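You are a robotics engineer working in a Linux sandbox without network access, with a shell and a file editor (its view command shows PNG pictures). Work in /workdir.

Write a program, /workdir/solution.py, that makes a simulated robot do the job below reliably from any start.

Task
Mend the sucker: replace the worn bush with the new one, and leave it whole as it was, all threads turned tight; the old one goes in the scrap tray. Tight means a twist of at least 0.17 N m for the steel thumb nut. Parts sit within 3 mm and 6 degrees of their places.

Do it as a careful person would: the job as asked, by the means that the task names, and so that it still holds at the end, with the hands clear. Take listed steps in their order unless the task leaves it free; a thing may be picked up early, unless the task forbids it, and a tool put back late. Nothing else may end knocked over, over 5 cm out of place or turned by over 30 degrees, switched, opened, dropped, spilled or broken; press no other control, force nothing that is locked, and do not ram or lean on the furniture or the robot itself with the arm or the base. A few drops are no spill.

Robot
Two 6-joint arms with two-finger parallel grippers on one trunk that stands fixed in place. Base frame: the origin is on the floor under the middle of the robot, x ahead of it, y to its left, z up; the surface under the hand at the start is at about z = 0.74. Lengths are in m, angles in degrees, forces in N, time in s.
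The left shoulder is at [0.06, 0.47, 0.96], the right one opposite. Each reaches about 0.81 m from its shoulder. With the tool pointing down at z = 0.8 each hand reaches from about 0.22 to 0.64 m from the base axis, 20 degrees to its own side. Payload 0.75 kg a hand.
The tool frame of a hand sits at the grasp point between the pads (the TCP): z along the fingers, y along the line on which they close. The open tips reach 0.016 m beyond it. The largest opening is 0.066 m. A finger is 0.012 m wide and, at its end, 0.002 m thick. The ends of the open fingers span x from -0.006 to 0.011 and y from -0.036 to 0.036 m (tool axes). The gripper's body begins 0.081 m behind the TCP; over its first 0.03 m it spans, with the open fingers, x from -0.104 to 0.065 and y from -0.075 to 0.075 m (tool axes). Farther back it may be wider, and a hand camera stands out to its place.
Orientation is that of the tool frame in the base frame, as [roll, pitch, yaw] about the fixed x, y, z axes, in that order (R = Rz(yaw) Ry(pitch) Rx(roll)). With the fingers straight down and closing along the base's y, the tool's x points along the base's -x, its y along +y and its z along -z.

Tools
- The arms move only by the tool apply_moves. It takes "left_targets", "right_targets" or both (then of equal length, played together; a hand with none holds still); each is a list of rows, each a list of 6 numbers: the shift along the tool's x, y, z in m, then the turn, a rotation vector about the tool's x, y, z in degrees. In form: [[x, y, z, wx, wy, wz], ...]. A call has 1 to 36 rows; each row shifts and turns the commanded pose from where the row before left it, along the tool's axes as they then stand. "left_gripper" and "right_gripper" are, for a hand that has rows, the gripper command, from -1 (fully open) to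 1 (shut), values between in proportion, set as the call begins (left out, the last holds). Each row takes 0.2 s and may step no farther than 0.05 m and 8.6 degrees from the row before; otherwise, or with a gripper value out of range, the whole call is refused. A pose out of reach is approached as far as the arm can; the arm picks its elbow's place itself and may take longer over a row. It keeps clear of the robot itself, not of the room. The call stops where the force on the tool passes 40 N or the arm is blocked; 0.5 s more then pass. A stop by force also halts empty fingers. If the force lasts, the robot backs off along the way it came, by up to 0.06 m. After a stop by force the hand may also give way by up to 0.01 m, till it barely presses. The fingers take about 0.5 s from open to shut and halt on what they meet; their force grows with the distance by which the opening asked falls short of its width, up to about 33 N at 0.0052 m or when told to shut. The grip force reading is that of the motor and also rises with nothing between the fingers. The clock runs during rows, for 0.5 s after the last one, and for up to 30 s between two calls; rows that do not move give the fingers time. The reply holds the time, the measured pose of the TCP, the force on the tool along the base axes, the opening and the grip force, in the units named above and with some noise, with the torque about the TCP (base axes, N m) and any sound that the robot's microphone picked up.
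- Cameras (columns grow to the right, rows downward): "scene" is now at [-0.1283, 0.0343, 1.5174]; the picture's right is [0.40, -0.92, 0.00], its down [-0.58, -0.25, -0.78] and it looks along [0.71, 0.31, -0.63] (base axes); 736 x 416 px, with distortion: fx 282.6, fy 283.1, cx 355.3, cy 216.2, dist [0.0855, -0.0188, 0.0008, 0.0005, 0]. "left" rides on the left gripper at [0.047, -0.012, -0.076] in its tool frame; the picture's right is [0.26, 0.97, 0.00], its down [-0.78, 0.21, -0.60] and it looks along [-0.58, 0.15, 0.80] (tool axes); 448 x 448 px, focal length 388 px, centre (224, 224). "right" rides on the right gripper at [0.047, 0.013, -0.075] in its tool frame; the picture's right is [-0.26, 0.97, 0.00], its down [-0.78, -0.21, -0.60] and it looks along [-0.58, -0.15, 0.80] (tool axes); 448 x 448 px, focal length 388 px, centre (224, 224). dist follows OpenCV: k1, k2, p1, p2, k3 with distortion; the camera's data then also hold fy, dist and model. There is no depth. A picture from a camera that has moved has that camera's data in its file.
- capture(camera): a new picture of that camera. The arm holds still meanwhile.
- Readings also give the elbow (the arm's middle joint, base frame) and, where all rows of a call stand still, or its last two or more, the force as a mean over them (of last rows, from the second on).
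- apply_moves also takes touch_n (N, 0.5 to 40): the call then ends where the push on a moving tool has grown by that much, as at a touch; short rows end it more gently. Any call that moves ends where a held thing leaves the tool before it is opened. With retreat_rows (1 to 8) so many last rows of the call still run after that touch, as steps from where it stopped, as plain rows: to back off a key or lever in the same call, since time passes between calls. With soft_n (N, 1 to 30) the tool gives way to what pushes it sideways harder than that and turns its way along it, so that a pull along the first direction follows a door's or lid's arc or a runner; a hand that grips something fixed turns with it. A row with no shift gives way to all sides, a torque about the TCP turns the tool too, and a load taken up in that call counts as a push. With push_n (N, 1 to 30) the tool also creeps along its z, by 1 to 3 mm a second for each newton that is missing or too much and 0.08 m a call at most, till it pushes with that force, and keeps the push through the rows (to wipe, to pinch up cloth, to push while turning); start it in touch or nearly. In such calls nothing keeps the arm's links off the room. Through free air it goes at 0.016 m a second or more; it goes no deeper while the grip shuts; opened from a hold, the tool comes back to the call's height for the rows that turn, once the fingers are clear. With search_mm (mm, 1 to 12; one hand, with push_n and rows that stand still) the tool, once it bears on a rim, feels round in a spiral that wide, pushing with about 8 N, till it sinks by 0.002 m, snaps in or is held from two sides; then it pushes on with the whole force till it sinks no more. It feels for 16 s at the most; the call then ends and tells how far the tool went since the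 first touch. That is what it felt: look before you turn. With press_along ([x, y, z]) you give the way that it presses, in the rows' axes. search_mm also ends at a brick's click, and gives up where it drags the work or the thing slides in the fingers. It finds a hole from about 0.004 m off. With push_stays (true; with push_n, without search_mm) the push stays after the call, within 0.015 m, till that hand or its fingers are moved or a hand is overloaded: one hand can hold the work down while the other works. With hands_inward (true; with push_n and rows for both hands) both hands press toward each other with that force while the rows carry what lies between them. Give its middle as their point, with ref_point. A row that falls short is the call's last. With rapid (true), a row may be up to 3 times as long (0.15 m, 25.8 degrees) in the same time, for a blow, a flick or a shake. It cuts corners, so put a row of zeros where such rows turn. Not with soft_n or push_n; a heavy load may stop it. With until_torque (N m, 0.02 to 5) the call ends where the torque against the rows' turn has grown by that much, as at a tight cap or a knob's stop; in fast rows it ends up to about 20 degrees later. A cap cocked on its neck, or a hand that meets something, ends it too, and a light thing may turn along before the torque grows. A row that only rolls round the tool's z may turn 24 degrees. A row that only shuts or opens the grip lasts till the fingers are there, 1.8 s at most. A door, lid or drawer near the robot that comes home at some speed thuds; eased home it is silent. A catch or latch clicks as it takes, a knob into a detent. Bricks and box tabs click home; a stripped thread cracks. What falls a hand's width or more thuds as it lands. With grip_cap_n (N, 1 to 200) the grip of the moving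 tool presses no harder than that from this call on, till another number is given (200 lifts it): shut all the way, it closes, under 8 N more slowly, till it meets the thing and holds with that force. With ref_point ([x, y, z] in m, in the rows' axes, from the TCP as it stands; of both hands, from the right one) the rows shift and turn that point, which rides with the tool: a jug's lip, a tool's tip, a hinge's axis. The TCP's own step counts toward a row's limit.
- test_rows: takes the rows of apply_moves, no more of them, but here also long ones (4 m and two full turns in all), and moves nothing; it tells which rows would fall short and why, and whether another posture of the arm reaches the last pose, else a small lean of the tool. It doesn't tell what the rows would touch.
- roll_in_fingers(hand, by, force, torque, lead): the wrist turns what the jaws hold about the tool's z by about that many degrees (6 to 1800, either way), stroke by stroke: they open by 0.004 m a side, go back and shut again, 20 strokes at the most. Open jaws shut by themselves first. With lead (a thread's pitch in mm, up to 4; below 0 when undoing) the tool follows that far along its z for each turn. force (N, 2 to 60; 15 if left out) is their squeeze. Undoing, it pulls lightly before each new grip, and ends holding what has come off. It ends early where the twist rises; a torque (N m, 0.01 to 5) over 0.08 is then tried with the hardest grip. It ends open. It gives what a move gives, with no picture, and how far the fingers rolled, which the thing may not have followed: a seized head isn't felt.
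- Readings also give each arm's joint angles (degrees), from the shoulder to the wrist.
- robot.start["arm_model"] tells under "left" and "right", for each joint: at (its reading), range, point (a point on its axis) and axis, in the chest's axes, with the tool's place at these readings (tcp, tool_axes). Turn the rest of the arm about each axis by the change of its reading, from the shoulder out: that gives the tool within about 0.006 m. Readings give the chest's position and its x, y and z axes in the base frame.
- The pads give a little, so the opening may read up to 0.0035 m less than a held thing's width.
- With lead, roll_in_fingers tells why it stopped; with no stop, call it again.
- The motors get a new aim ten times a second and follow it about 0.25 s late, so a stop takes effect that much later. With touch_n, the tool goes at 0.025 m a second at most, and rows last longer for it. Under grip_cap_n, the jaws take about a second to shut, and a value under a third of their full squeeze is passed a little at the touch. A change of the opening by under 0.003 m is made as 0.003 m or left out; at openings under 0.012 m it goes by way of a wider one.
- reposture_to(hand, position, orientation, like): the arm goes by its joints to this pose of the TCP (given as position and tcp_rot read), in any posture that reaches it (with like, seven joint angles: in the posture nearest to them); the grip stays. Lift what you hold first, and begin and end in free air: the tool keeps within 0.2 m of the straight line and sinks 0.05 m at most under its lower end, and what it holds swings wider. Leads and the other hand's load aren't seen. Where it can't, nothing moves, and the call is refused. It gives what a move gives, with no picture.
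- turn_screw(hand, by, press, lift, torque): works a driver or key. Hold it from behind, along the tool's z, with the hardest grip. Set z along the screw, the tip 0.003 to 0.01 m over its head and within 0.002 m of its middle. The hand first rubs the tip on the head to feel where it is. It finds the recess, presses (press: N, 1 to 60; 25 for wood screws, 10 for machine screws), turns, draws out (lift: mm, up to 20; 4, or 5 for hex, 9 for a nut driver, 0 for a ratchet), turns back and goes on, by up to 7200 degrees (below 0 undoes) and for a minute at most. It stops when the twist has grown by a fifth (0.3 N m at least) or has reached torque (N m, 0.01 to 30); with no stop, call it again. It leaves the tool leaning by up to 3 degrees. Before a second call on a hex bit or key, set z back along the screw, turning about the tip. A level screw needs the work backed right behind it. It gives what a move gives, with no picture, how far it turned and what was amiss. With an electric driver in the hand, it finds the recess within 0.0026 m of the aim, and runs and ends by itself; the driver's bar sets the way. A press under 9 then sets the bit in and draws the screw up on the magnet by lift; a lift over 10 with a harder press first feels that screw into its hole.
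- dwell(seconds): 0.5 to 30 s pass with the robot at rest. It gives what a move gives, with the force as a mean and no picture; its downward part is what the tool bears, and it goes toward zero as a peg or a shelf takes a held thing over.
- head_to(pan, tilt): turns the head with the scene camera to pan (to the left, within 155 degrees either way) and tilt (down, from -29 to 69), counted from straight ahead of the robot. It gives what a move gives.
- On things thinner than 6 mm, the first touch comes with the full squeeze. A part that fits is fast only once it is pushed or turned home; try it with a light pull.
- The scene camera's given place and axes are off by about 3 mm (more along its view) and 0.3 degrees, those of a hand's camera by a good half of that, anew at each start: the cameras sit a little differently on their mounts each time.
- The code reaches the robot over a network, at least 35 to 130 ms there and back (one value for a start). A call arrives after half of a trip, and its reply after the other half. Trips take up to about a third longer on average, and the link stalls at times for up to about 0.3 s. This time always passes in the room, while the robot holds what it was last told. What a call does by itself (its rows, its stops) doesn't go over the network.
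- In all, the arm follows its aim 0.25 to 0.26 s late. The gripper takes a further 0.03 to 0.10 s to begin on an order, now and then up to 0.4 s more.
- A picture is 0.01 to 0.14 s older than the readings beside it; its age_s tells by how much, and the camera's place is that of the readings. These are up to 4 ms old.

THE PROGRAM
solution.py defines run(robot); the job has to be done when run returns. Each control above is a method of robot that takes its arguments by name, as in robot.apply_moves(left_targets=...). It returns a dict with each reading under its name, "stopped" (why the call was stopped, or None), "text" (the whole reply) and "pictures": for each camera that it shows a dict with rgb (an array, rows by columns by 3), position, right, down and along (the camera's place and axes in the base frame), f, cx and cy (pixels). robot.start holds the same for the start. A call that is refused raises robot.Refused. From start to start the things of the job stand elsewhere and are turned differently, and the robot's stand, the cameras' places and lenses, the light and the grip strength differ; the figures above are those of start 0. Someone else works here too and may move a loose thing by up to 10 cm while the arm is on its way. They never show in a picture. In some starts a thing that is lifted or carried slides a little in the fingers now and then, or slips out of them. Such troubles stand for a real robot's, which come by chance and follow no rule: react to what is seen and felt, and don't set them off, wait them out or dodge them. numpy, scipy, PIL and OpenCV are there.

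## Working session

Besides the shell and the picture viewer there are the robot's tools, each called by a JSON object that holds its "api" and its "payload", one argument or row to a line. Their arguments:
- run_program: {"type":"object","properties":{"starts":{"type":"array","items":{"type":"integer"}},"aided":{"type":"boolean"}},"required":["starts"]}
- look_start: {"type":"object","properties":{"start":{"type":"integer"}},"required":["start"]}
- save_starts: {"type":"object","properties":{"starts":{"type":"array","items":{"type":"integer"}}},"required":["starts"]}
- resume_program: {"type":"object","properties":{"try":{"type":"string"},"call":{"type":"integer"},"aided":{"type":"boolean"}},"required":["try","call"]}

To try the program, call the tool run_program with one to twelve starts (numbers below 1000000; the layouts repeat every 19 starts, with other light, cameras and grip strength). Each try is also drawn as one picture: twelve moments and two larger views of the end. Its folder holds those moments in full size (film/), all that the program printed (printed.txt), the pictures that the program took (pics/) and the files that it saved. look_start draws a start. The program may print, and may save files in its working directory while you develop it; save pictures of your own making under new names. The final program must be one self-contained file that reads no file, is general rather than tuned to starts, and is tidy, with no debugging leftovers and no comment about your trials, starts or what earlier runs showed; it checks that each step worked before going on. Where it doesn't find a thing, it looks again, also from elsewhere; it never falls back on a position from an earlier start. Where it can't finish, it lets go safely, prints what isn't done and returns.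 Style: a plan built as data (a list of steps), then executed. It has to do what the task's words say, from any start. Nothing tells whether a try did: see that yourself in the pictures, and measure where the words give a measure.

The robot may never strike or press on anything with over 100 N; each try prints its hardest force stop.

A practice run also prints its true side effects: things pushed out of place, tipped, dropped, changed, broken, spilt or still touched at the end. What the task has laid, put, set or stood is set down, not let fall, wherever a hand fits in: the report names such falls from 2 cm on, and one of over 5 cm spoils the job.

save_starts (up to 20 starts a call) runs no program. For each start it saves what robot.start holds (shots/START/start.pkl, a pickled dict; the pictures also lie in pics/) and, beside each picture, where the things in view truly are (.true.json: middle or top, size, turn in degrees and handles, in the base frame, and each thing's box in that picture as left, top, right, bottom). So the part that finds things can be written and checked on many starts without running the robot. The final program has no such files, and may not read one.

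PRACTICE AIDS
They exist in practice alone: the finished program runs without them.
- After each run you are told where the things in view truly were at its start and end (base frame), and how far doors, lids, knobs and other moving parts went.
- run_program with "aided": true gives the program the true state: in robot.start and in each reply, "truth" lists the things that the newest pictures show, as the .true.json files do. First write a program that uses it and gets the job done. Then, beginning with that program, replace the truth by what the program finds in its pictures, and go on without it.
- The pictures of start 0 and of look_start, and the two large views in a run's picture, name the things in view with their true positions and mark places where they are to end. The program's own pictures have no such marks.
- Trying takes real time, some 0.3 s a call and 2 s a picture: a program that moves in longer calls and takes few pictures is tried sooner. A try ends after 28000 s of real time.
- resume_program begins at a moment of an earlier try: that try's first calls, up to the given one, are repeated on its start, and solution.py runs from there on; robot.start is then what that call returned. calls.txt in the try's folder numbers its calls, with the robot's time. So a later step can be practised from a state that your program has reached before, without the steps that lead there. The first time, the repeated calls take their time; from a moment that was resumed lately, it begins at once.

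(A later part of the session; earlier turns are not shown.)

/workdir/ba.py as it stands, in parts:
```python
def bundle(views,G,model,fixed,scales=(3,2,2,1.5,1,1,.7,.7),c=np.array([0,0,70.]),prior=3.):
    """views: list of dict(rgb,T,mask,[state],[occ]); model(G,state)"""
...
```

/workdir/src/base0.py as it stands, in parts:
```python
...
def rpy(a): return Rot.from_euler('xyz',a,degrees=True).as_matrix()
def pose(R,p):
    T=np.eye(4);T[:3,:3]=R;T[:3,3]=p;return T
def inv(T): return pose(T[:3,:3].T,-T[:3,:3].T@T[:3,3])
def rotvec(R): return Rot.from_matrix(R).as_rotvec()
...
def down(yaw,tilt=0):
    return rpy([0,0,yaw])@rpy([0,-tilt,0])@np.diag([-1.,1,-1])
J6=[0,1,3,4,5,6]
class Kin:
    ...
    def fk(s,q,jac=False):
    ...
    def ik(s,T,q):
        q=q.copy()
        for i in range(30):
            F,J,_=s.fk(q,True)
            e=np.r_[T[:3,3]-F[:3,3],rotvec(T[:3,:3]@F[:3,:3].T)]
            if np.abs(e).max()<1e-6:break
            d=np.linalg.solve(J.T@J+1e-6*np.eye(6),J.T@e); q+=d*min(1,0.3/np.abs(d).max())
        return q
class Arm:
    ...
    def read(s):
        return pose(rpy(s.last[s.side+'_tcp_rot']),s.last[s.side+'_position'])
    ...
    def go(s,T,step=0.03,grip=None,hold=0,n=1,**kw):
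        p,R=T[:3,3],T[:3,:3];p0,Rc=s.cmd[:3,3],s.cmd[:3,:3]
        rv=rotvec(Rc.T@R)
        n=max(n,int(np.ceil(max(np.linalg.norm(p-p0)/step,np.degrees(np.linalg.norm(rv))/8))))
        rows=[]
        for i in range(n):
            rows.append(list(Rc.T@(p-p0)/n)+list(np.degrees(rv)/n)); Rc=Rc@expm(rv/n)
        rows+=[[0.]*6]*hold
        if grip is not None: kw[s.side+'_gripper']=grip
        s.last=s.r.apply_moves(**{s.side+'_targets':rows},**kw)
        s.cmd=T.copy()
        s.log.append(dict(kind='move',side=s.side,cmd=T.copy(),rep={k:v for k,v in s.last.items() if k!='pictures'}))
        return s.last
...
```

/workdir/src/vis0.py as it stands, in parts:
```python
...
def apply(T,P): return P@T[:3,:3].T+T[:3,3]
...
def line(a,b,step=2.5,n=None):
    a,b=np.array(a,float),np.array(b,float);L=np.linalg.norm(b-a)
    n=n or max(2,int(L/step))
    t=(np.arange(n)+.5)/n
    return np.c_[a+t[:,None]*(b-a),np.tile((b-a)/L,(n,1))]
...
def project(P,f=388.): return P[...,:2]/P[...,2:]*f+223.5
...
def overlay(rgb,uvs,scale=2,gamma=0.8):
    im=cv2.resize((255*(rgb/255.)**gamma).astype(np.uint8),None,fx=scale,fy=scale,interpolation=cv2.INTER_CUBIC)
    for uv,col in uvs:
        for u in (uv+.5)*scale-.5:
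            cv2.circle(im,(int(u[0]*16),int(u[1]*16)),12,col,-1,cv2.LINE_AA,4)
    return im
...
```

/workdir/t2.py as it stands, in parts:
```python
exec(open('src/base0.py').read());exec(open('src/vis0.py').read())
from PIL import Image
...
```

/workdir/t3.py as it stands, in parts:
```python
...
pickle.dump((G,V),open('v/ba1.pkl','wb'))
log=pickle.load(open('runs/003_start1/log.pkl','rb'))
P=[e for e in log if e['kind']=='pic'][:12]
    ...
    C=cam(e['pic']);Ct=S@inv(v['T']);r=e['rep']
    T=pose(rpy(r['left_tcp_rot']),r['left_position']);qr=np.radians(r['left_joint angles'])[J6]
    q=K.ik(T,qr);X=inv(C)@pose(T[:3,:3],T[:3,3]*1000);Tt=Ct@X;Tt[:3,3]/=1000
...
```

```bash
cd /workdir; cat > src/e2.py <<'E'
def path(L,Ts,**kw):
    rows=[];c=L.cmd
    for T in Ts:
        D=inv(c)@T;rows.append(list(D[:3,3])+list(np.degrees(rotvec(D[:3,:3]))));c=T
    L.last=L.r.apply_moves(left_targets=rows,**kw);L.cmd=c.copy()
def sh(T,d):
    T=T.copy();T[:3,3]+=np.array(d)/1000;return T
def run(robot):
    log=[dict(kind='start',rep=robot.start)]
    L=Arm(robot,'left',log)
    def show(name,errs):
        e=np.array(errs)*1000
        print(name);print('  rad',np.round(e[:,0],1));print('  tan',np.round(e[:,1],1));print('  z  ',np.round(e[:,2],1))
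    for p,tilt in (([0.46,0.03,0.84],0),([0.46,0.03,0.84],12)):
        T=pose(down(-47,tilt),p);A=rpy([0,0,-47])
        L.go(sh(T,[0,0,80]));L.go(T);print('q',np.degrees(L.q()))
        err=lambda:(L.read()[:3,3]-T[:3,3])
        for up,n in ((20,1),(20,4),(10,1)):
            E=[];C=T.copy()
            for i in range(12):
                path(L,[sh(C,[0,0,up+10])]*2+[sh(C,[0,0,(up+10)*(1-(k+1)/n)]) for k in range(n)]);E.append(A.T@err())
                if i in(3,5,7,9): C=sh(C,-err()*1000)
            show(f'reapproach {up} {n}',E)
        E=[];C=T.copy()
        for i in range(12):
            q=L.kin.ik(C,L.q());amp=np.radians([.5,2,1.2,1.2,1.2,1.2])
            path(L,[L.kin.fk(q+amp*k) for k in (-1,-1,.8,.8,-.6,-.6,.45,.45,-.3,-.3,.15,.15,0)]);E.append(A.T@err())
            if i in(3,5,7,9): C=sh(C,-err()*1000)
        show('dither',E)
        E=[];C=T.copy()
        for i in range(16):
            path(L,[C]);E.append(A.T@err());C=sh(C,-err()*600)
        show('integr',E)
        E=[];path(L,[sh(T,[0,0,30])]*2+[T]);Q=[]
        for i in range(20):
            path(L,[sh(T,[0,0,-i])]);E.append(A.T@err());Q.append(np.degrees(L.q()))
        show('descent',E);print(np.round((np.array(Q)-Q[0]).T,2))
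        E=[]
        for i in range(5):
            L.last=robot.dwell(seconds=1);E.append(A.T@err())
        show('dwell',E)
E
cat src/base0.py src/e2.py > solution.py
```

```text
(no output)
```

{"api": "run_program", "payload": {
  "starts": [4]
}}

```text
start 4: the program crashed; ended at 19 s after 15 calls; force stops 0; side effects: none; picture: runs/004_start4/film.png
truly, at the start (base frame, m): new bush middle [0.662, 0.236, 0.755], turned -79.0 degrees; blue cover plate middle [0.54, 0.17, 0.804], turned -90.0 degrees; steel thumb nut middle [0.54, 0.215, 0.814], turned -90.0 degrees; steel thumb nut middle [0.54, 0.125, 0.814], turned -90.0 degrees; red sucker cup middle [0.54, 0.17, 0.847], turned -90.0 degrees; scrap tray top [0.27, -0.11, 0.744], turned -101.0 degrees; scrap tray middle [0.27, -0.11, 0.752], turned -101.0 degrees
truly, at the end (base frame, m): new bush middle [0.662, 0.236, 0.755], turned -79.0 degrees; blue cover plate middle [0.54, 0.17, 0.804], turned -90.0 degrees; steel thumb nut middle [0.54, 0.125, 0.814], turned -90.0 degrees; scrap tray top [0.27, -0.11, 0.744], turned -101.0 degrees; scrap tray middle [0.27, -0.11, 0.752], turned -101.0 degrees; leaflet middle [0.87, 0.113, 0.873], turned -83.0 degrees
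q [46.9637 57.9487 37.4657 -0.5751 85.4487  1.6625]
reapproach 20 1
  rad [-12.9 -15.4 -13.9 -13.7   0.2   1.2  -3.3  -5.3   0.5  -1.1  -5.   -6.5]
  tan [10.1 10.   9.8 10.   1.8  1.7  1.7  1.2  0.7  0.6 -0.1 -1.2]
  z   [  3.   -4.8   1.5   2.1  -3.1  23.  -15.5 -15.6  25.7  33.1 -13.1 -13.7]
Traceback (most recent call last):
  File "solution.py", line 81, in run
    path(L,[sh(C,[0,0,up+10])]*2+[sh(C,[0,0,(up+10)*(1-(k+1)/n)]) for k in range(n)]);E.append(A.T@err())
    ~~~~^^^^^^^^^^^^^^^^^^^^^^^^^^^^^^^^^^^^^^^^^^^^^^^^^^^^^^^^^^^^^^^^^^^^^^^^^^^^^
  File "solution.py", line 65, in path
    L.last=L.r.apply_moves(left_targets=rows,**kw);L.cmd=c.copy()
           ~~~~~~~~~~~~~~~^^^^^^^^^^^^^^^^^^^^^^^^
Refused: row 1 steps farther than a row can; nothing moved
```

```bash
cd /workdir; cat runs/004*/printed.txt
```

```text
q [46.9637 57.9487 37.4657 -0.5751 85.4487  1.6625]
reapproach 20 1
  rad [-12.9 -15.4 -13.9 -13.7   0.2   1.2  -3.3  -5.3   0.5  -1.1  -5.   -6.5]
  tan [10.1 10.   9.8 10.   1.8  1.7  1.7  1.2  0.7  0.6 -0.1 -1.2]
  z   [  3.   -4.8   1.5   2.1  -3.1  23.  -15.5 -15.6  25.7  33.1 -13.1 -13.7]
Traceback (most recent call last):
  File "solution.py", line 81, in run
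    path(L,[sh(C,[0,0,up+10])]*2+[sh(C,[0,0,(up+10)*(1-(k+1)/n)]) for k in range(n)]);E.append(A.T@err())
    ~~~~^^^^^^^^^^^^^^^^^^^^^^^^^^^^^^^^^^^^^^^^^^^^^^^^^^^^^^^^^^^^^^^^^^^^^^^^^^^^^
  File "solution.py", line 65, in path
    L.last=L.r.apply_moves(left_targets=rows,**kw);L.cmd=c.copy()
           ~~~~~~~~~~~~~~~^^^^^^^^^^^^^^^^^^^^^^^^
Refused: row 1 steps farther than a row can; nothing moved
```

```bash
cd /workdir; python3 - <<'E'
s=open('src/e2.py').read()
s=s.replace("    L=Arm(robot,'left',log)\n","    L=Arm(robot,'left',log);R=Arm(robot,'right',log);R.go(pose(down(20),[0.33,-0.36,1.0]))\n")
s=s.replace("L.cmd=c.copy()","L.cmd=c.copy()\n    extra=[l for l in L.last['text'].split('\\n') if not l.startswith(('left_','right_','chest','head','clock','left joints'))]\n    if extra or L.last['stopped']: print(extra,L.last['stopped'])")
s=s.replace("up+10","up")
open('src/e2.py','w').write(s)
E
cat src/base0.py src/e2.py > solution.py
```

```text
(no output)
```

{"api": "run_program", "payload": {
  "starts": [4]
}}

```text
start 4: the program crashed; ended at 39 s after 28 calls; force stops 0; side effects: none; picture: runs/005_start4/film.png
truly, at the start (base frame, m): new bush middle [0.662, 0.236, 0.755], turned -79.0 degrees; blue cover plate middle [0.54, 0.17, 0.804], turned -90.0 degrees; steel thumb nut middle [0.54, 0.215, 0.814], turned -90.0 degrees; steel thumb nut middle [0.54, 0.125, 0.814], turned -90.0 degrees; red sucker cup middle [0.54, 0.17, 0.847], turned -90.0 degrees; scrap tray top [0.27, -0.11, 0.744], turned -101.0 degrees; scrap tray middle [0.27, -0.11, 0.752], turned -101.0 degrees
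truly, at the end (base frame, m): new bush middle [0.662, 0.236, 0.755], turned -79.0 degrees; blue cover plate middle [0.54, 0.17, 0.804], turned -90.0 degrees; steel thumb nut middle [0.54, 0.125, 0.814], turned -90.0 degrees; scrap tray top [0.27, -0.11, 0.744], turned -101.0 degrees; scrap tray middle [0.27, -0.11, 0.752], turned -101.0 degrees; leaflet middle [0.87, 0.113, 0.873], turned -83.0 degrees
ach, approached as far as the arm can: row 1 (row 1: joint 2 at its end (1 is at the shoulder); short by 0.01 m and 0.0 degrees)'] None
['left hand out of reach, approached as far as the arm can: row 1 (row 1: the arm is stretched; short by 0.01 m and 0.0 degrees)'] None
['left hand out of reach, approached as far as the arm can: row 1 (row 1: joint 2 at its end (1 is at the shoulder); short by 0.009 m and 0.0 degrees)'] None
['left hand out of reach, approached as far as the arm can: row 1 (row 1: the arm is stretched; short by 0.01 m and 0.0 degrees)'] None
reapproach 20 1
  rad [-16.4 -15.2 -15.6 -13.1  -3.2  -1.8   1.   -1.5  -3.7  -4.4   0.6  -1.6]
  tan [10.7 10.9 11.1 11.9  1.3  1.1  1.   1.1  1.1  1.1 -0.   0.3]
  z   [ -3.8   1.3   0.8   5.6 -15.3 -11.2  21.8  21.5  -5.5  -6.4  27.5  30.1]
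['left hand out of reach, approached as far as the arm can: row 1 (row 1: joint 2 at its end (1 is at the shoulder); short by 0.003 m and 0.0 degrees)'] None
['left hand out of reach, approached as far as the arm can: row 1 (row 1: the arm is stretched; short by 0.01 m and 0.0 degrees)'] None
['left hand out of reach, approached as far as the arm can: row 1 (row 1: the arm is stretched; short by 0.007 m and 0.0 degrees)'] None
['left hand out of reach, approached as far as the arm can: row 1 (row 1: the arm is stretched; short by 0.011 m and 0.0 degrees)'] None
reapproach 20 4
  rad [-24.5 -23.8 -23.1 -24.6  -0.6  -2.9  -2.1  -2.2   1.5  -0.5  -3.9  -2.9]
  tan [13.7 13.7 13.8 13.8  2.   1.7  1.6  1.6  1.6  1.8 -1.1 -1.2]
  z   [ 33.6  36.1  38.2  34.6  33.4  36.2  -8.1  -8.2  27.6  32.2 -11.2  -7.2]
Traceback (most recent call last):
  File "solution.py", line 83, in run
    path(L,[sh(C,[0,0,up])]*2+[sh(C,[0,0,(up)*(1-(k+1)/n)]) for k in range(n)]);E.append(A.T@err())
    ~~~~^^^^^^^^^^^^^^^^^^^^^^^^^^^^^^^^^^^^^^^^^^^^^^^^^^^^^^^^^^^^^^^^^^^^^^^
  File "solution.py", line 65, in path
    L.last=L.r.apply_moves(left_targets=rows,**kw);L.cmd=c.copy()
           ~~~~~~~~~~~~~~~^^^^^^^^^^^^^^^^^^^^^^^^
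Refused: row 1 steps farther than a row can; nothing moved
```

```bash
cd /workdir; cat runs/005*/printed.txt | tail -n +1 | cut -c1-200 | head -40
```

```text
q [46.8988 57.3856 38.9751 -0.5609 84.9035  1.8015]
['left hand out of reach, approached as far as the arm can: row 1 (row 1: joint 2 at its end (1 is at the shoulder); short by 0.01 m and 0.0 degrees)'] None
['left hand out of reach, approached as far as the arm can: row 1 (row 1: the arm is stretched; short by 0.01 m and 0.0 degrees)'] None
['left hand out of reach, approached as far as the arm can: row 1 (row 1: joint 2 at its end (1 is at the shoulder); short by 0.009 m and 0.0 degrees)'] None
['left hand out of reach, approached as far as the arm can: row 1 (row 1: the arm is stretched; short by 0.01 m and 0.0 degrees)'] None
reapproach 20 1
  rad [-16.4 -15.2 -15.6 -13.1  -3.2  -1.8   1.   -1.5  -3.7  -4.4   0.6  -1.6]
  tan [10.7 10.9 11.1 11.9  1.3  1.1  1.   1.1  1.1  1.1 -0.   0.3]
  z   [ -3.8   1.3   0.8   5.6 -15.3 -11.2  21.8  21.5  -5.5  -6.4  27.5  30.1]
['left hand out of reach, approached as far as the arm can: row 1 (row 1: joint 2 at its end (1 is at the shoulder); short by 0.003 m and 0.0 degrees)'] None
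['left hand out of reach, approached as far as the arm can: row 1 (row 1: the arm is stretched; short by 0.01 m and 0.0 degrees)'] None
['left hand out of reach, approached as far as the arm can: row 1 (row 1: the arm is stretched; short by 0.007 m and 0.0 degrees)'] None
['left hand out of reach, approached as far as the arm can: row 1 (row 1: the arm is stretched; short by 0.011 m and 0.0 degrees)'] None
reapproach 20 4
  rad [-24.5 -23.8 -23.1 -24.6  -0.6  -2.9  -2.1  -2.2   1.5  -0.5  -3.9  -2.9]
  tan [13.7 13.7 13.8 13.8  2.   1.7  1.6  1.6  1.6  1.8 -1.1 -1.2]
  z   [ 33.6  36.1  38.2  34.6  33.4  36.2  -8.1  -8.2  27.6  32.2 -11.2  -7.2]
Traceback (most recent call last):
  File "solution.py", line 83, in run
    path(L,[sh(C,[0,0,up])]*2+[sh(C,[0,0,(up)*(1-(k+1)/n)]) for k in range(n)]);E.append(A.T@err())
    ~~~~^^^^^^^^^^^^^^^^^^^^^^^^^^^^^^^^^^^^^^^^^^^^^^^^^^^^^^^^^^^^^^^^^^^^^^^
  File "solution.py", line 65, in path
    L.last=L.r.apply_moves(left_targets=rows,**kw);L.cmd=c.copy()
           ~~~~~~~~~~~~~~~^^^^^^^^^^^^^^^^^^^^^^^^
Refused: row 1 steps farther than a row can; nothing moved
```

```bash
cd /workdir; python3 - <<'E'
s=open('src/e2.py').read()
s=s.replace("(([0.46,0.03,0.84],0),([0.46,0.03,0.84],12))","(([0.445,0.045,0.84],0),([0.445,0.045,0.84],12))").replace("L.go(sh(T,[0,0,80]));","L.go(sh(T,[-20,20,60]));")
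open('src/e2.py','w').write(s)
E
cat src/base0.py src/e2.py > solution.py
```

```text
(no output)
```

{"api": "run_program", "payload": {
  "starts": [4],
  "aided": true
}}

```text
start 4: the program crashed; ended at 59 s after 40 calls; force stops 0; side effects: none; picture: runs/006_start4/film.png
truly, at the start (base frame, m): new bush middle [0.662, 0.236, 0.755], turned -79.0 degrees; blue cover plate middle [0.54, 0.17, 0.804], turned -90.0 degrees; steel thumb nut middle [0.54, 0.215, 0.814], turned -90.0 degrees; steel thumb nut middle [0.54, 0.125, 0.814], turned -90.0 degrees; red sucker cup middle [0.54, 0.17, 0.847], turned -90.0 degrees; scrap tray top [0.27, -0.11, 0.744], turned -101.0 degrees; scrap tray middle [0.27, -0.11, 0.752], turned -101.0 degrees
truly, at the end (base frame, m): new bush middle [0.662, 0.236, 0.755], turned -79.0 degrees; blue cover plate middle [0.54, 0.17, 0.804], turned -90.0 degrees; steel thumb nut middle [0.54, 0.215, 0.814], turned -90.0 degrees; steel thumb nut middle [0.54, 0.125, 0.814], turned -90.0 degrees; red sucker cup middle [0.54, 0.17, 0.847], turned -90.0 degrees; scrap tray top [0.27, -0.11, 0.744], turned -101.0 degrees; scrap tray middle [0.27, -0.11, 0.752], turned -101.0 degrees; leaflet middle [0.87, 0.113, 0.873], turned -83.0 degrees
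q [47.949  54.0613 45.2687 -0.4893 81.5242  0.9742]
reapproach 20 1
  rad [ 0.8 -0.   0.3  1.8 -1.2 -0.7 -0.9 -0.8 -0.5  0.2 -1.2 -0.1]
  tan [ 0.5  0.4  0.5  0.6  0.6  0.8  1.   1.2  0.6  0.4 -0.8 -0.9]
  z   [ 2.2  1.9  2.3  4.3 -4.8 -4.  -0.9 -1.5  0.2  1.6 -2.5 -0.8]
reapproach 20 4
  rad [ 0.2  0.   1.1  0.4 -0.2 -0.4  0.4  1.6 -1.3 -1.3 -1.7 -0.7]
  tan [-0.3  1.1  0.7  1.   0.9  0.9  0.1 -0.1  0.1  0.   0.1 -0.2]
  z   [ 0.3 -0.7  1.7  1.1 -1.2 -1.4  0.6  3.1 -5.  -5.  -2.2  0.1]
reapproach 10 1
  rad [-0.2 -0.8 -1.2  0.3 -1.7 -1.9  0.9  1.2 -1.  -1.7  1.1  1.3]
  tan [ 0.7  0.6  0.7  0.8  0.8  0.7  1.   1.   0.8  0.7 -0.4 -0.4]
  z   [-0.2 -1.1 -1.   0.8 -4.4 -3.6  4.   4.2 -3.3 -2.4  3.6  4. ]
Traceback (most recent call last):
  File "solution.py", line 89, in run
    path(L,[L.kin.fk(q+amp*k) for k in (-1,-1,.8,.8,-.6,-.6,.45,.45,-.3,-.3,.15,.15,0)]);E.append(A.T@err())
    ~~~~^^^^^^^^^^^^^^^^^^^^^^^^^^^^^^^^^^^^^^^^^^^^^^^^^^^^^^^^^^^^^^^^^^^^^^^^^^^^^^^^
  File "solution.py", line 65, in path
    L.last=L.r.apply_moves(left_targets=rows,**kw);L.cmd=c.copy()
           ~~~~~~~~~~~~~~~^^^^^^^^^^^^^^^^^^^^^^^^
Refused: row 3 steps farther than a row can; nothing moved
```

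```bash
cd /workdir; cat runs/006*/printed.txt | cut -c1-200 | head -52
```

```text
q [47.949  54.0613 45.2687 -0.4893 81.5242  0.9742]
reapproach 20 1
  rad [ 0.8 -0.   0.3  1.8 -1.2 -0.7 -0.9 -0.8 -0.5  0.2 -1.2 -0.1]
  tan [ 0.5  0.4  0.5  0.6  0.6  0.8  1.   1.2  0.6  0.4 -0.8 -0.9]
  z   [ 2.2  1.9  2.3  4.3 -4.8 -4.  -0.9 -1.5  0.2  1.6 -2.5 -0.8]
reapproach 20 4
  rad [ 0.2  0.   1.1  0.4 -0.2 -0.4  0.4  1.6 -1.3 -1.3 -1.7 -0.7]
  tan [-0.3  1.1  0.7  1.   0.9  0.9  0.1 -0.1  0.1  0.   0.1 -0.2]
  z   [ 0.3 -0.7  1.7  1.1 -1.2 -1.4  0.6  3.1 -5.  -5.  -2.2  0.1]
reapproach 10 1
  rad [-0.2 -0.8 -1.2  0.3 -1.7 -1.9  0.9  1.2 -1.  -1.7  1.1  1.3]
  tan [ 0.7  0.6  0.7  0.8  0.8  0.7  1.   1.   0.8  0.7 -0.4 -0.4]
  z   [-0.2 -1.1 -1.   0.8 -4.4 -3.6  4.   4.2 -3.3 -2.4  3.6  4. ]
Traceback (most recent call last):
  File "solution.py", line 89, in run
    path(L,[L.kin.fk(q+amp*k) for k in (-1,-1,.8,.8,-.6,-.6,.45,.45,-.3,-.3,.15,.15,0)]);E.append(A.T@err())
    ~~~~^^^^^^^^^^^^^^^^^^^^^^^^^^^^^^^^^^^^^^^^^^^^^^^^^^^^^^^^^^^^^^^^^^^^^^^^^^^^^^^^
  File "solution.py", line 65, in path
    L.last=L.r.apply_moves(left_targets=rows,**kw);L.cmd=c.copy()
           ~~~~~~~~~~~~~~~^^^^^^^^^^^^^^^^^^^^^^^^
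Refused: row 3 steps farther than a row can; nothing moved
```

```bash
cd /workdir; python3 - <<'E'
s=open('src/e2.py').read()
s=s.replace("((20,1),(20,4),(10,1))","()").replace("amp=np.radians([.5,2,1.2,1.2,1.2,1.2])","amp=np.radians([.5,1.8,-1.2,1.2,-1.2,1.2])")
open('src/e2.py','w').write(s)
E
cat src/base0.py src/e2.py > solution.py
```

```text
(no output)
```

{"api": "run_program", "payload": {
  "starts": [4],
  "aided": true
}}

```text
start 4: the program ran to its end; ended at 166 s after 113 calls; force stops 0; side effects: none; picture: runs/007_start4/film.png
truly, at the start (base frame, m): new bush middle [0.662, 0.236, 0.755], turned -79.0 degrees; blue cover plate middle [0.54, 0.17, 0.804], turned -90.0 degrees; steel thumb nut middle [0.54, 0.215, 0.814], turned -90.0 degrees; steel thumb nut middle [0.54, 0.125, 0.814], turned -90.0 degrees; red sucker cup middle [0.54, 0.17, 0.847], turned -90.0 degrees; scrap tray top [0.27, -0.11, 0.744], turned -101.0 degrees; scrap tray middle [0.27, -0.11, 0.752], turned -101.0 degrees
truly, at the end (base frame, m): new bush middle [0.662, 0.236, 0.755], turned -79.0 degrees; blue cover plate middle [0.54, 0.17, 0.804], turned -90.0 degrees; steel thumb nut middle [0.54, 0.215, 0.814], turned -90.0 degrees; scrap tray top [0.27, -0.11, 0.744], turned -101.0 degrees; scrap tray middle [0.27, -0.11, 0.752], turned -101.0 degrees; leaflet middle [0.87, 0.113, 0.873], turned -83.0 degrees
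 0.01  0.01 -0.01 -0.01 -0.01  0.    0.    0.01 -0.01  0.03  0.01]
 [ 0.    0.03  0.05  0.05  0.02 -0.05 -0.03  0.02  0.17  0.17  0.42  0.48  0.62  0.68  0.62  0.62  0.65  0.58  0.8   0.8 ]
 [ 0.   -0.04 -0.09 -0.09  0.01  0.13  0.09  0.07 -0.02 -0.02  0.02 -0.06 -0.09 -0.18  0.1   0.1   0.12  0.55  0.3   0.51]
 [ 0.   -0.   -0.   -0.   -0.   -0.01 -0.01 -0.01 -0.01 -0.01 -0.01 -0.01 -0.01 -0.01 -0.02 -0.02 -0.02 -0.02 -0.02 -0.02]
 [ 0.   -0.09 -0.07 -0.07 -0.22 -0.48 -0.46 -0.49 -0.45 -0.65 -0.74 -0.92 -0.93 -1.1  -1.41 -1.41 -1.57 -1.94 -1.8  -2.  ]
 [ 0.   -0.    0.01  0.01  0.02  0.02  0.02  0.02  0.02  0.02  0.02  0.    0.    0.    0.02  0.02  0.03  0.02  0.06  0.04]]
dwell
  rad [0.7 0.7 0.7 0.7 0.7]
  tan [1.3 1.3 1.3 1.3 1.3]
  z   [-16.1 -16.1 -16.1 -16.1 -16.1]
q [47.9194 43.7601 65.9886 -0.756  59.5074  1.1417]
dither
  rad [-2.3 -2.4 -1.6 -3.7  0.3  1.2 -1.4  0.1 -0.4  1.2 -2.8 -1.5]
  tan [ 2.3  1.4  3.1  3.4 -0.4 -0.9 -0.9 -0.2  0.2 -1.1  1.2 -0.3]
  z   [ -7.3  -7.1  -8.3 -10.4   3.    2.5  -0.2  -2.1   2.2   2.9  -4.1  -0.5]
integr
  rad [-0.2 -0.2 -0.2 -0.5 -1.4 -1.3 -1.7 -1.6  0.8  1.   1.9  0.7  0.7 -0.4 -0.4 -0.4]
  tan [ 0.6  0.6  0.6  0.6  0.7  0.9  1.  -1.  -0.9 -0.8 -0.9 -1.  -0.9  0.6  0.6  0.6]
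  z   [-2.1 -2.1 -2.1 -2.2 -2.7 -2.6 -2.7 -1.   3.1  3.2  3.   0.2  0.1 -1.5 -1.5 -1.5]
descent
  rad [ 0.3  0.2 -0.4 -0.2 -0.9 -0.9 -0.7 -0.9 -0.5  0.1 -0.2  0.2  0.2  0.2 -0.4 -0.2  0.1 -0.3  0.2  0.1]
  tan [0.8 0.8 0.8 0.8 0.6 0.6 0.8 0.7 0.8 0.5 0.8 0.5 0.5 0.6 0.6 0.5 0.5 0.6 0.5 0.4]
  z   [  3.    1.9  -0.7  -1.1  -2.6  -2.9  -4.   -6.   -6.1  -6.5  -8.   -9.4  -9.4 -10.7 -12.8 -14.2 -14.2 -16.2 -16.4 -17.8]
[[ 0.    0.    0.    0.    0.02  0.02  0.01  0.01  0.    0.03  0.    0.03  0.03  0.02  0.02  0.03  0.03  0.03  0.03  0.05]
 [ 0.    0.05  0.27  0.26  0.23  0.25  0.4   0.56  0.53  0.68  0.81  0.95  0.95  0.98  1.17  1.32  1.31  1.54  1.59  1.68]
 [ 0.    0.12  0.22  0.33  0.69  0.71  0.66  0.74  0.85  0.64  0.7   0.73  0.73  0.94  0.99  1.    1.02  0.98  0.93  1.04]
 [ 0.   -0.   -0.   -0.   -0.01 -0.01 -0.01 -0.01 -0.01 -0.02 -0.01 -0.02 -0.02 -0.03 -0.02 -0.03 -0.03 -0.03 -0.03 -0.04]
 [ 0.   -0.18 -0.29 -0.49 -0.82 -0.86 -0.96 -1.1  -1.38 -1.32 -1.4  -1.68 -1.68 -2.03 -2.06 -2.21 -2.33 -2.31 -2.42 -2.62]
 [ 0.    0.    0.01  0.01  0.04  0.04  0.02  0.03  0.03  0.06  0.03  0.07  0.07  0.06  0.06  0.08  0.08  0.07  0.08  0.1 ]]
dwell
  rad [0.1 0.1 0.1 0.1 0.1]
  tan [0.4 0.4 0.4 0.4 0.4]
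  z   [-17.8 -17.8 -17.9 -17.9 -17.9]
```

```bash
cd /workdir; cat runs/007*/printed.txt | cut -c1-200 | head -26
```

```text
q [47.902  53.8276 45.6428 -0.3908 81.2818  0.9143]
dither
  rad [-3.  -1.7 -3.5 -1.1  0.8 -0.8  0.9 -1.2  2.4  0.5  0.2 -0.3]
  tan [ 2.4  2.9  1.6  2.7  0.  -0.5 -0.5 -0.7  1.4  1.9 -1.3 -2.5]
  z   [-11.7 -10.9 -10.6  -8.9   2.5  -3.    2.7  -2.2  10.2   3.9   2.2  -2.7]
integr
  rad [-3.9 -1.9 -0.7  0.1  0.3  0.3  0.6  1.2 -0.1 -0.1 -0.3 -0.6 -0.7  0.2  0.2  0.2]
  tan [ 1.1  1.2  1.   1.   0.6  0.6  0.5 -0.3 -0.4 -0.3 -0.3 -0.4 -0.  -0.2 -0.2 -0.2]
  z   [-16.7  -6.3  -1.2   1.4   1.7   1.7   1.8   1.7  -1.8  -2.   -2.   -1.9  -1.    1.6   1.7   1.7]
descent
  rad [-2.2 -1.8 -1.7 -1.7 -1.5 -1.  -1.  -0.9 -1.  -0.3 -0.7  0.2  0.   0.9  0.9  0.9  1.2  0.7  0.9  0.7]
  tan [1.4 1.4 1.4 1.4 1.3 1.2 1.3 1.2 1.3 1.3 1.3 1.5 1.5 1.5 1.4 1.4 1.3 1.5 1.1 1.3]
  z   [ -5.5  -5.6  -5.6  -5.6  -5.7  -5.7  -5.7  -6.1  -7.1  -7.1  -9.8 -10.  -11.3 -11.4 -12.2 -12.2 -12.6 -14.2 -15.1 -16.1]
[[ 0.   -0.    0.01  0.01  0.01  0.02  0.01  0.02  0.01  0.01  0.01 -0.01 -0.01 -0.01  0.    0.    0.01 -0.01  0.03  0.01]
 [ 0.    0.03  0.05  0.05  0.02 -0.05 -0.03  0.02  0.17  0.17  0.42  0.48  0.62  0.68  0.62  0.62  0.65  0.58  0.8   0.8 ]
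 [ 0.   -0.04 -0.09 -0.09  0.01  0.13  0.09  0.07 -0.02 -0.02  0.02 -0.06 -0.09 -0.18  0.1   0.1   0.12  0.55  0.3   0.51]
 [ 0.   -0.   -0.   -0.   -0.   -0.01 -0.01 -0.01 -0.01 -0.01 -0.01 -0.01 -0.01 -0.01 -0.02 -0.02 -0.02 -0.02 -0.02 -0.02]
 [ 0.   -0.09 -0.07 -0.07 -0.22 -0.48 -0.46 -0.49 -0.45 -0.65 -0.74 -0.92 -0.93 -1.1  -1.41 -1.41 -1.57 -1.94 -1.8  -2.  ]
 [ 0.   -0.    0.01  0.01  0.02  0.02  0.02  0.02  0.02  0.02  0.02  0.    0.    0.    0.02  0.02  0.03  0.02  0.06  0.04]]
dwell
  rad [0.7 0.7 0.7 0.7 0.7]
  tan [1.3 1.3 1.3 1.3 1.3]
  z   [-16.1 -16.1 -16.1 -16.1 -16.1]
q [47.9194 43.7601 65.9886 -0.756  59.5074  1.1417]
dither
  rad [-2.3 -2.4 -1.6 -3.7  0.3  1.2 -1.4  0.1 -0.4  1.2 -2.8 -1.5]
```

```bash
cd /workdir; python3 - <<'E'
exec(open('src/base0.py').read())
log=pickle.load(open('runs/003_start1/log.pkl','rb'))
K=Kin(log[0]['rep'],'left')
D=[];Tau=[];Q=[]
for e in log[1:]:
    if e['kind']!='move' or e['side']!='left': continue
    r=e['rep'];T=pose(rpy(r['left_tcp_rot']),r['left_position'])
    qr=np.radians(r['left_joint angles'])[J6]
    q=K.ik(T,qr);qc=K.ik(e['cmd'],qr)
    _,J,_=K.fk(q,True)
    Tau.append(J.T@np.r_[r['left_ft_force'],r['left_torque']]);D.append(np.degrees(q-qc));Q.append(q)
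D=np.array(D);Tau=np.array(Tau);Q=np.array(Q)
import matplotlib;matplotlib.use('Agg');import matplotlib.pyplot as plt
f,a=plt.subplots(2,3,figsize=(13,7))
for j in range(6):
    c=np.polyfit(Tau[:,j],D[:,j],1);print(j,c,np.std(D[:,j]-np.polyval(c,Tau[:,j])),Tau[:,j].min(),Tau[:,j].max())
    a.flat[j].scatter(Tau[:,j],D[:,j],c=np.arange(len(D)),s=8)
plt.tight_layout();plt.savefig('v/a.png',dpi=80)
E
```

```text
Traceback (most recent call last):
  File "<stdin>", line 13, in <module>
ModuleNotFoundError: No module named 'matplotlib'
```

View /workdir/v/a.png

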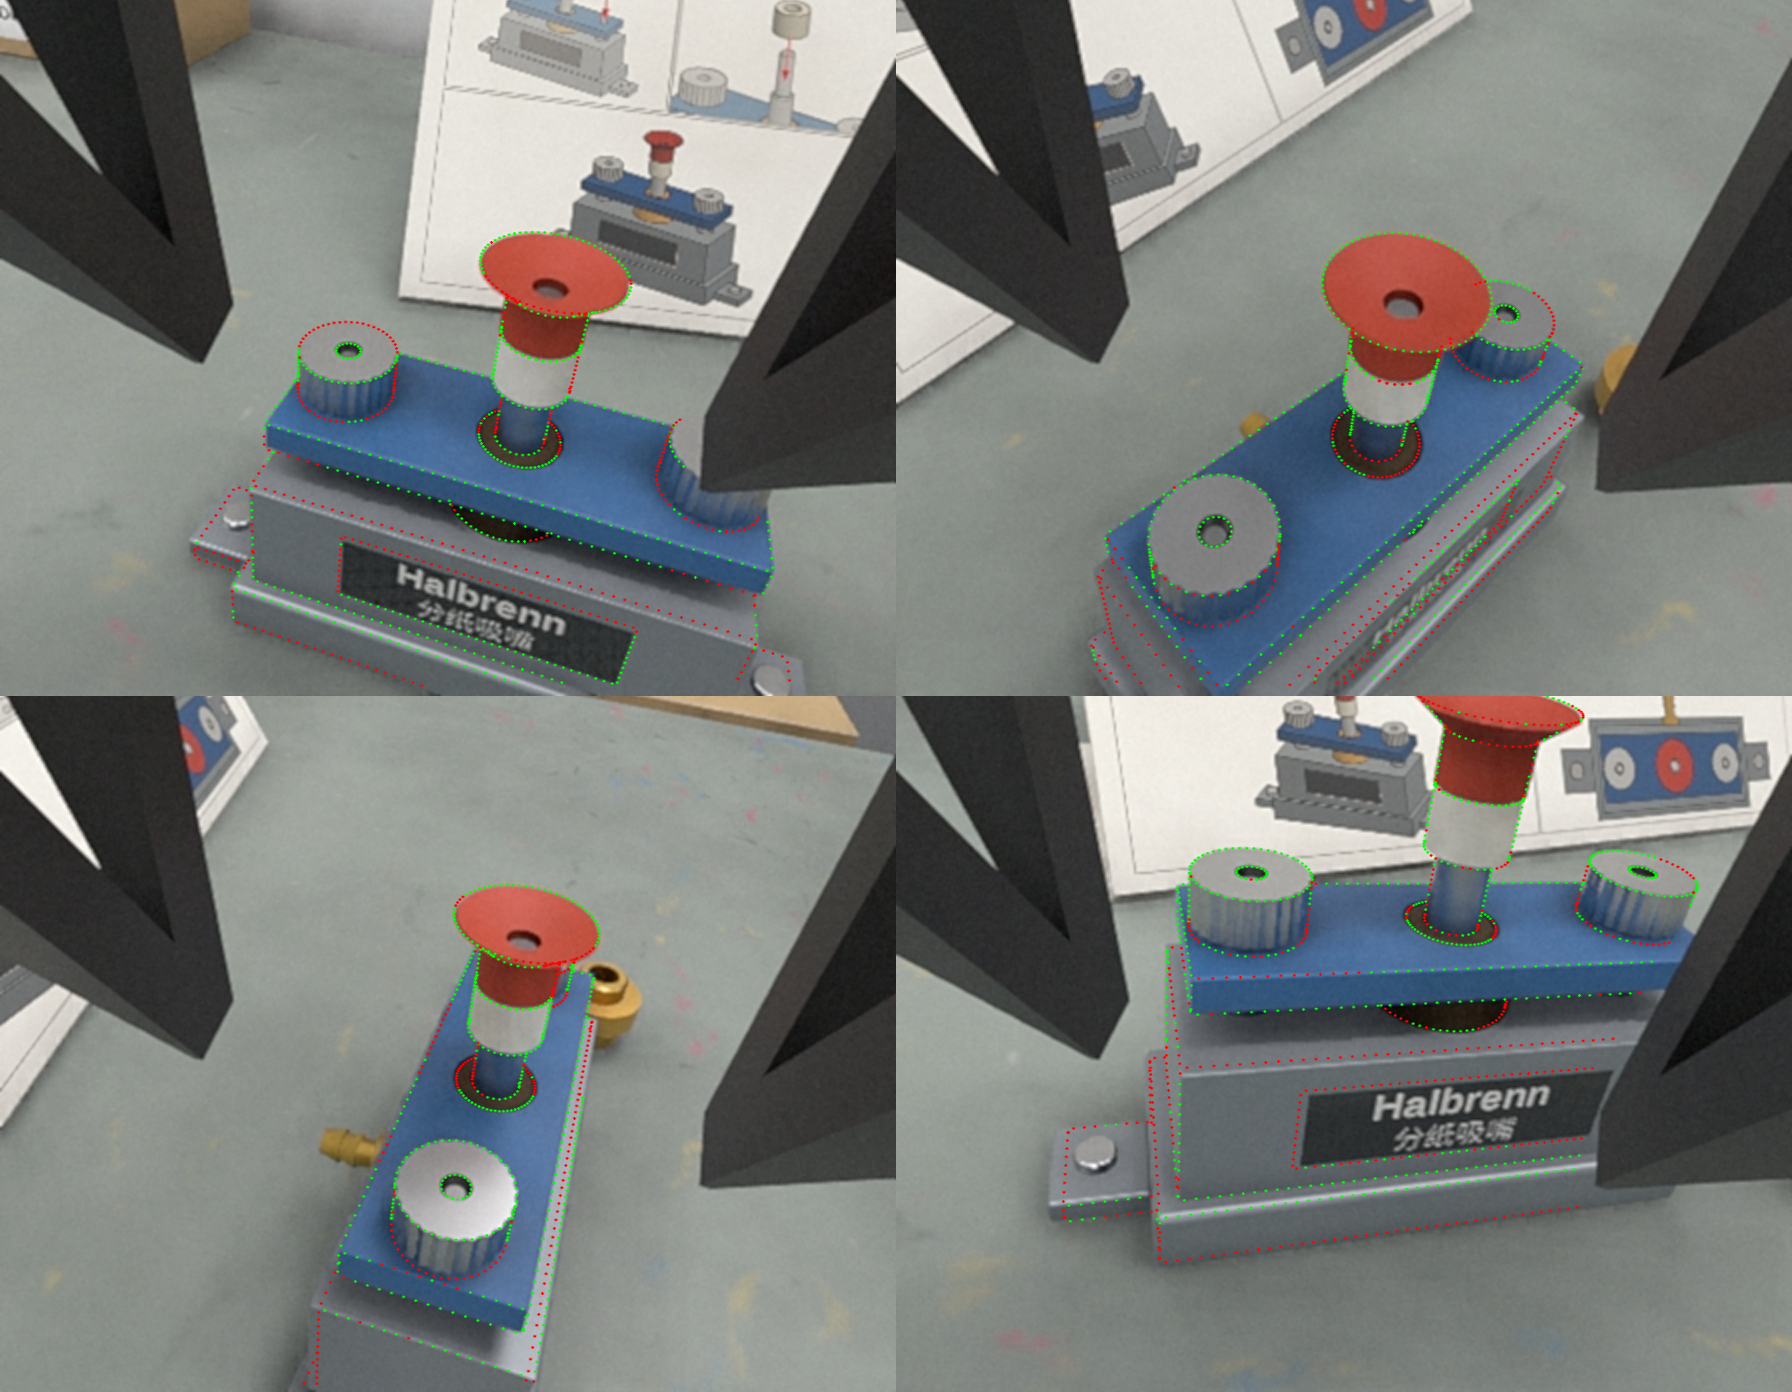

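```bash
cd /workdir; python3 - <<'E'
exec(open('src/base0.py').read())
log=pickle.load(open('runs/003_start1/log.pkl','rb'))
K=Kin(log[0]['rep'],'left')
D=[];Tau=[];Q=[];JJ=[]
for e in log[1:]:
    if e['kind']!='move' or e['side']!='left': continue
    r=e['rep'];T=pose(rpy(r['left_tcp_rot']),r['left_position'])
    qr=np.radians(r['left_joint angles'])[J6]
    q=K.ik(T,qr);qc=K.ik(e['cmd'],qr)
    _,J,_=K.fk(q,True)
    Tau.append(J.T@np.r_[r['left_ft_force'],r['left_torque']]);D.append(np.degrees(q-qc));Q.append(q);JJ.append(e.get('j',-1))
D=np.array(D);Tau=np.array(Tau);Q=np.array(Q);JJ=np.array(JJ)
for j in range(6):
  for m in (JJ==j,JJ<0):
    c=np.polyfit(Tau[m,j],D[m,j],1);print(j,c,round(np.std(D[m,j]-np.polyval(c,Tau[m,j])),2),round(np.std(D[m,j]),2),np.round([Tau[m,j].min(),Tau[m,j].max()],2))
for j in (1,2):
  print(np.round(Tau[JJ==j,j],1));print(np.round(D[JJ==j,j],1))
E
```

```text
0 [-0.0503  0.0644] 0.15 0.15 [-0.67  0.5 ]
0 [-0.0206  0.0087] 0.07 0.07 [-1.2   1.33]
1 [0.3172 0.5661] 0.47 0.63 [-2.23  3.06]
1 [0.0778 0.181 ] 0.66 0.68 [-2.41  3.66]
2 [0.0267 0.3014] 0.17 0.19 [-3.65  3.82]
2 [0.1139 0.271 ] 0.34 0.51 [-4.78  5.  ]
3 [ 1.027  -0.3783] 0.19 0.22 [-0.27  0.2 ]
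3 [-0.2395 -0.4872] 0.2 0.21 [-0.4   0.32]
4 [0.1709 0.0045] 0.23 0.28 [-1.95  2.1 ]
4 [-0.0434 -0.0782] 0.27 0.29 [-3.7   4.36]
5 [5.3899 0.1425] 0.21 0.28 [-0.07  0.07]
5 [-0.3707  0.2077] 0.31 0.31 [-0.05  0.06]
[-1.1 -1.4 -0.1 -1.  -2.2 -1.9 -1.   0.   0.2 -1.9 -0.2  1.6  2.5  0.3  1.7  3.1  0.8  0.  -1.  -0.8  0.4  0.3 -1.   0.3]
[ 0.1 -0.1 -0.2 -0.2 -0.3 -0.5 -0.2 -0.   0.2  0.3  0.5  0.8  1.   1.1  1.3  1.5  1.6  1.4  1.2  1.   0.9  0.7  0.4  0.3]
[-3.  -2.8 -3.4  0.4 -3.2  0.9  3.4 -0.5  0.2  3.2  3.8 -3.1  2.6  3.8  3.8 -3.7  1.1  3.6  2.5 -2.9 -2.2 -2.4 -2.6  1.8]
[ 0.3  0.1  0.3  0.1  0.4  0.3  0.3  0.4  0.6  0.5  0.1  0.4  0.5  0.5  0.3  0.4  0.6  0.5  0.3  0.2  0.   0.1 -0.1  0.2]
```

```bash
cd /workdir; cat > t4.py <<'E'
exec(open('src/base0.py').read());exec(open('src/vis0.py').read());exec(open('ba.py').read())
from PIL import Image
def cam(p): return pose(Rot.from_matrix(np.array([p['right'],p['down'],p['along']]).T).as_matrix(),np.array(p['position'])*1000)
class Fing:
    def __init__(s,g,w): s.g=type('o',(),g);s.w=w
    def inside(s,P): return np.zeros(P.shape[:-1],bool)
    def edges(s,eye):
        g=s.g;out=[]
        for k in (-1,1):
            yi=k*(s.w/2+g.yi)
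            a=[g.xa,yi+k*g.t,g.zt];b=[g.xb,yi,g.zt]
            out+=[line(a,[g.xA,yi+k*g.T,-20],n=30),line(b,[g.xB,yi+k*g.Tb,-20],n=30),line([g.xa-1,yi,g.zt],[g.xb+1,yi,g.zt],n=12)]
        return out
G=dict(xa=7.6,xb=-2.3,zt=16,yi=0,t=0.5,T=11,xA=16,xB=-10,Tb=0)
V=[]
for s in range(19):
  st=pickle.load(open(f'shots/{s}/start.pkl','rb'))
  for side in ['left','right']:
    p=st['pictures'][side]
    T=inv(cam(p))@pose(rpy(st[side+'_tcp_rot']),np.array(st[side+'_position'])*1000)
    V.append(dict(rgb=p['rgb'],T=T,T0=T,mask=None,sig=[2,2,2,1e-4,1e-4,1e-4],state=st[side+'_gripper_width']*1000))
def dark(rgb):
    g=cv2.GaussianBlur(rgb.astype(np.float32).max(2),(0,0),1)
    return np.repeat((200*np.clip((g-45)/35,0,1))[...,None],3,2).astype(np.uint8)
for v in V: v['raw']=v['rgb'];v['rgb']=dark(v['rgb'])
model=lambda G,w:[Fing(G,w)]
c=np.zeros(3)
def recentre(G):
    d=np.array([(inv(v['T0'])@v['T'])[:3,3] for v in V]);m=d.mean(0)
    for k in ('xa','xb','xA','xB'):G[k]+=m[0]
    G['zt']+=m[2]
    for v in V:v['T']=v['T']@pose(np.eye(3),[-m[0],0,-m[2]])
    return d
for i in range(3):
    G=bundle(V,G,model,['Tb'],scales=(8,6,4,3,2) if i==0 else (3,2,1.5,1,1),c=c);d=recentre(G)
for v in V:v['rgb']=v['raw']
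G=bundle(V,G,model,['Tb'],scales=(1.5,1,1,.7),c=c);d=recentre(G)
print({k:round(float(v),2) for k,v in G.items()});print(d[::2].mean(0),d[1::2].mean(0),d.std(0),np.abs(d).max(0))
ims=[]
for v in V[:4]:
    uv=project(apply(v['T'],v['E'][:,:3]));w=v['w']
    ims.append(overlay(v['rgb'],[(uv[w>.3],(0,255,0)),(uv[w<=.3],(255,0,0))],2,.5)[150:650])
Image.fromarray(np.hstack([ims[0],ims[3]])).save('v/a.png')
E
python3 t4.py | cut -c1-250
```

```text
xa=7.85(0.72), xb=-1.74(0.85), zt=15.36(1.55), yi=0.18(0.56), t=1.87(0.56), T=15.82(1.09), xA=15.47(0.50), xB=-8.18(1.10)
score [0.85 0.82 0.84 0.89 0.81 0.85 0.87 0.85 0.85 0.87 0.89 0.87 0.82 0.9  0.84 0.88 0.88 0.89 0.85 0.86 0.79 0.88 0.73 0.85 0.88 0.84 0.87 0.84 0.86 0.82 0.88 0.83 0.82
 0.88 0.79 0.83 0.8  0.87]
xa=8.02(0.72), xb=-1.16(0.84), zt=14.85(1.53), yi=-0.05(0.55), t=2.47(0.57), T=16.95(1.12), xA=15.33(0.50), xB=-8.47(1.13)
score [0.71 0.72 0.67 0.78 0.69 0.74 0.8  0.69 0.7  0.78 0.8  0.75 0.71 0.79 0.71 0.8  0.8  0.76 0.74 0.73 0.67 0.77 0.6  0.74 0.77 0.72 0.78 0.7  0.75 0.7  0.77 0.7  0.7
 0.77 0.69 0.7  0.62 0.76]
xa=8.09(0.72), xb=-1.08(0.84), zt=14.71(1.53), yi=-0.10(0.55), t=2.43(0.57), T=16.99(1.12), xA=15.33(0.50), xB=-8.36(1.13)
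score [0.71 0.72 0.67 0.78 0.69 0.74 0.8  0.7  0.7  0.78 0.8  0.76 0.72 0.79 0.71 0.8  0.8  0.77 0.74 0.73 0.67 0.77 0.6  0.74 0.77 0.72 0.78 0.7  0.75 0.7  0.77 0.71 0.7
 0.77 0.69 0.7  0.63 0.76]
xa=8.35(0.71), xb=-1.11(0.83), zt=14.68(1.53), yi=-0.33(0.55), t=2.51(0.57), T=16.82(1.10), xA=15.55(0.50), xB=-8.44(1.13)
score [0.63 0.73 0.63 0.72 0.65 0.69 0.76 0.7  0.65 0.74 0.73 0.75 0.71 0.74 0.68 0.75 0.76 0.69 0.71 0.72 0.62 0.73 0.56 0.71 0.74 0.63 0.75 0.62 0.71 0.66 0.74 0.61 0.61
 0.72 0.62 0.71 0.51 0.73]
{'xa': 8.37, 'xb': -1.09, 'zt': 14.68, 'yi': -0.33, 't': 2.51, 'T': 16.82, 'xA': 15.57, 'xB': -8.42, 'Tb': 0.0}
[-0.3106 -0.5266  0.504 ] [ 0.3512  1.1657 -0.4937] [1.4638 1.2729 1.8919] [3.5077 3.41   5.3064]
```

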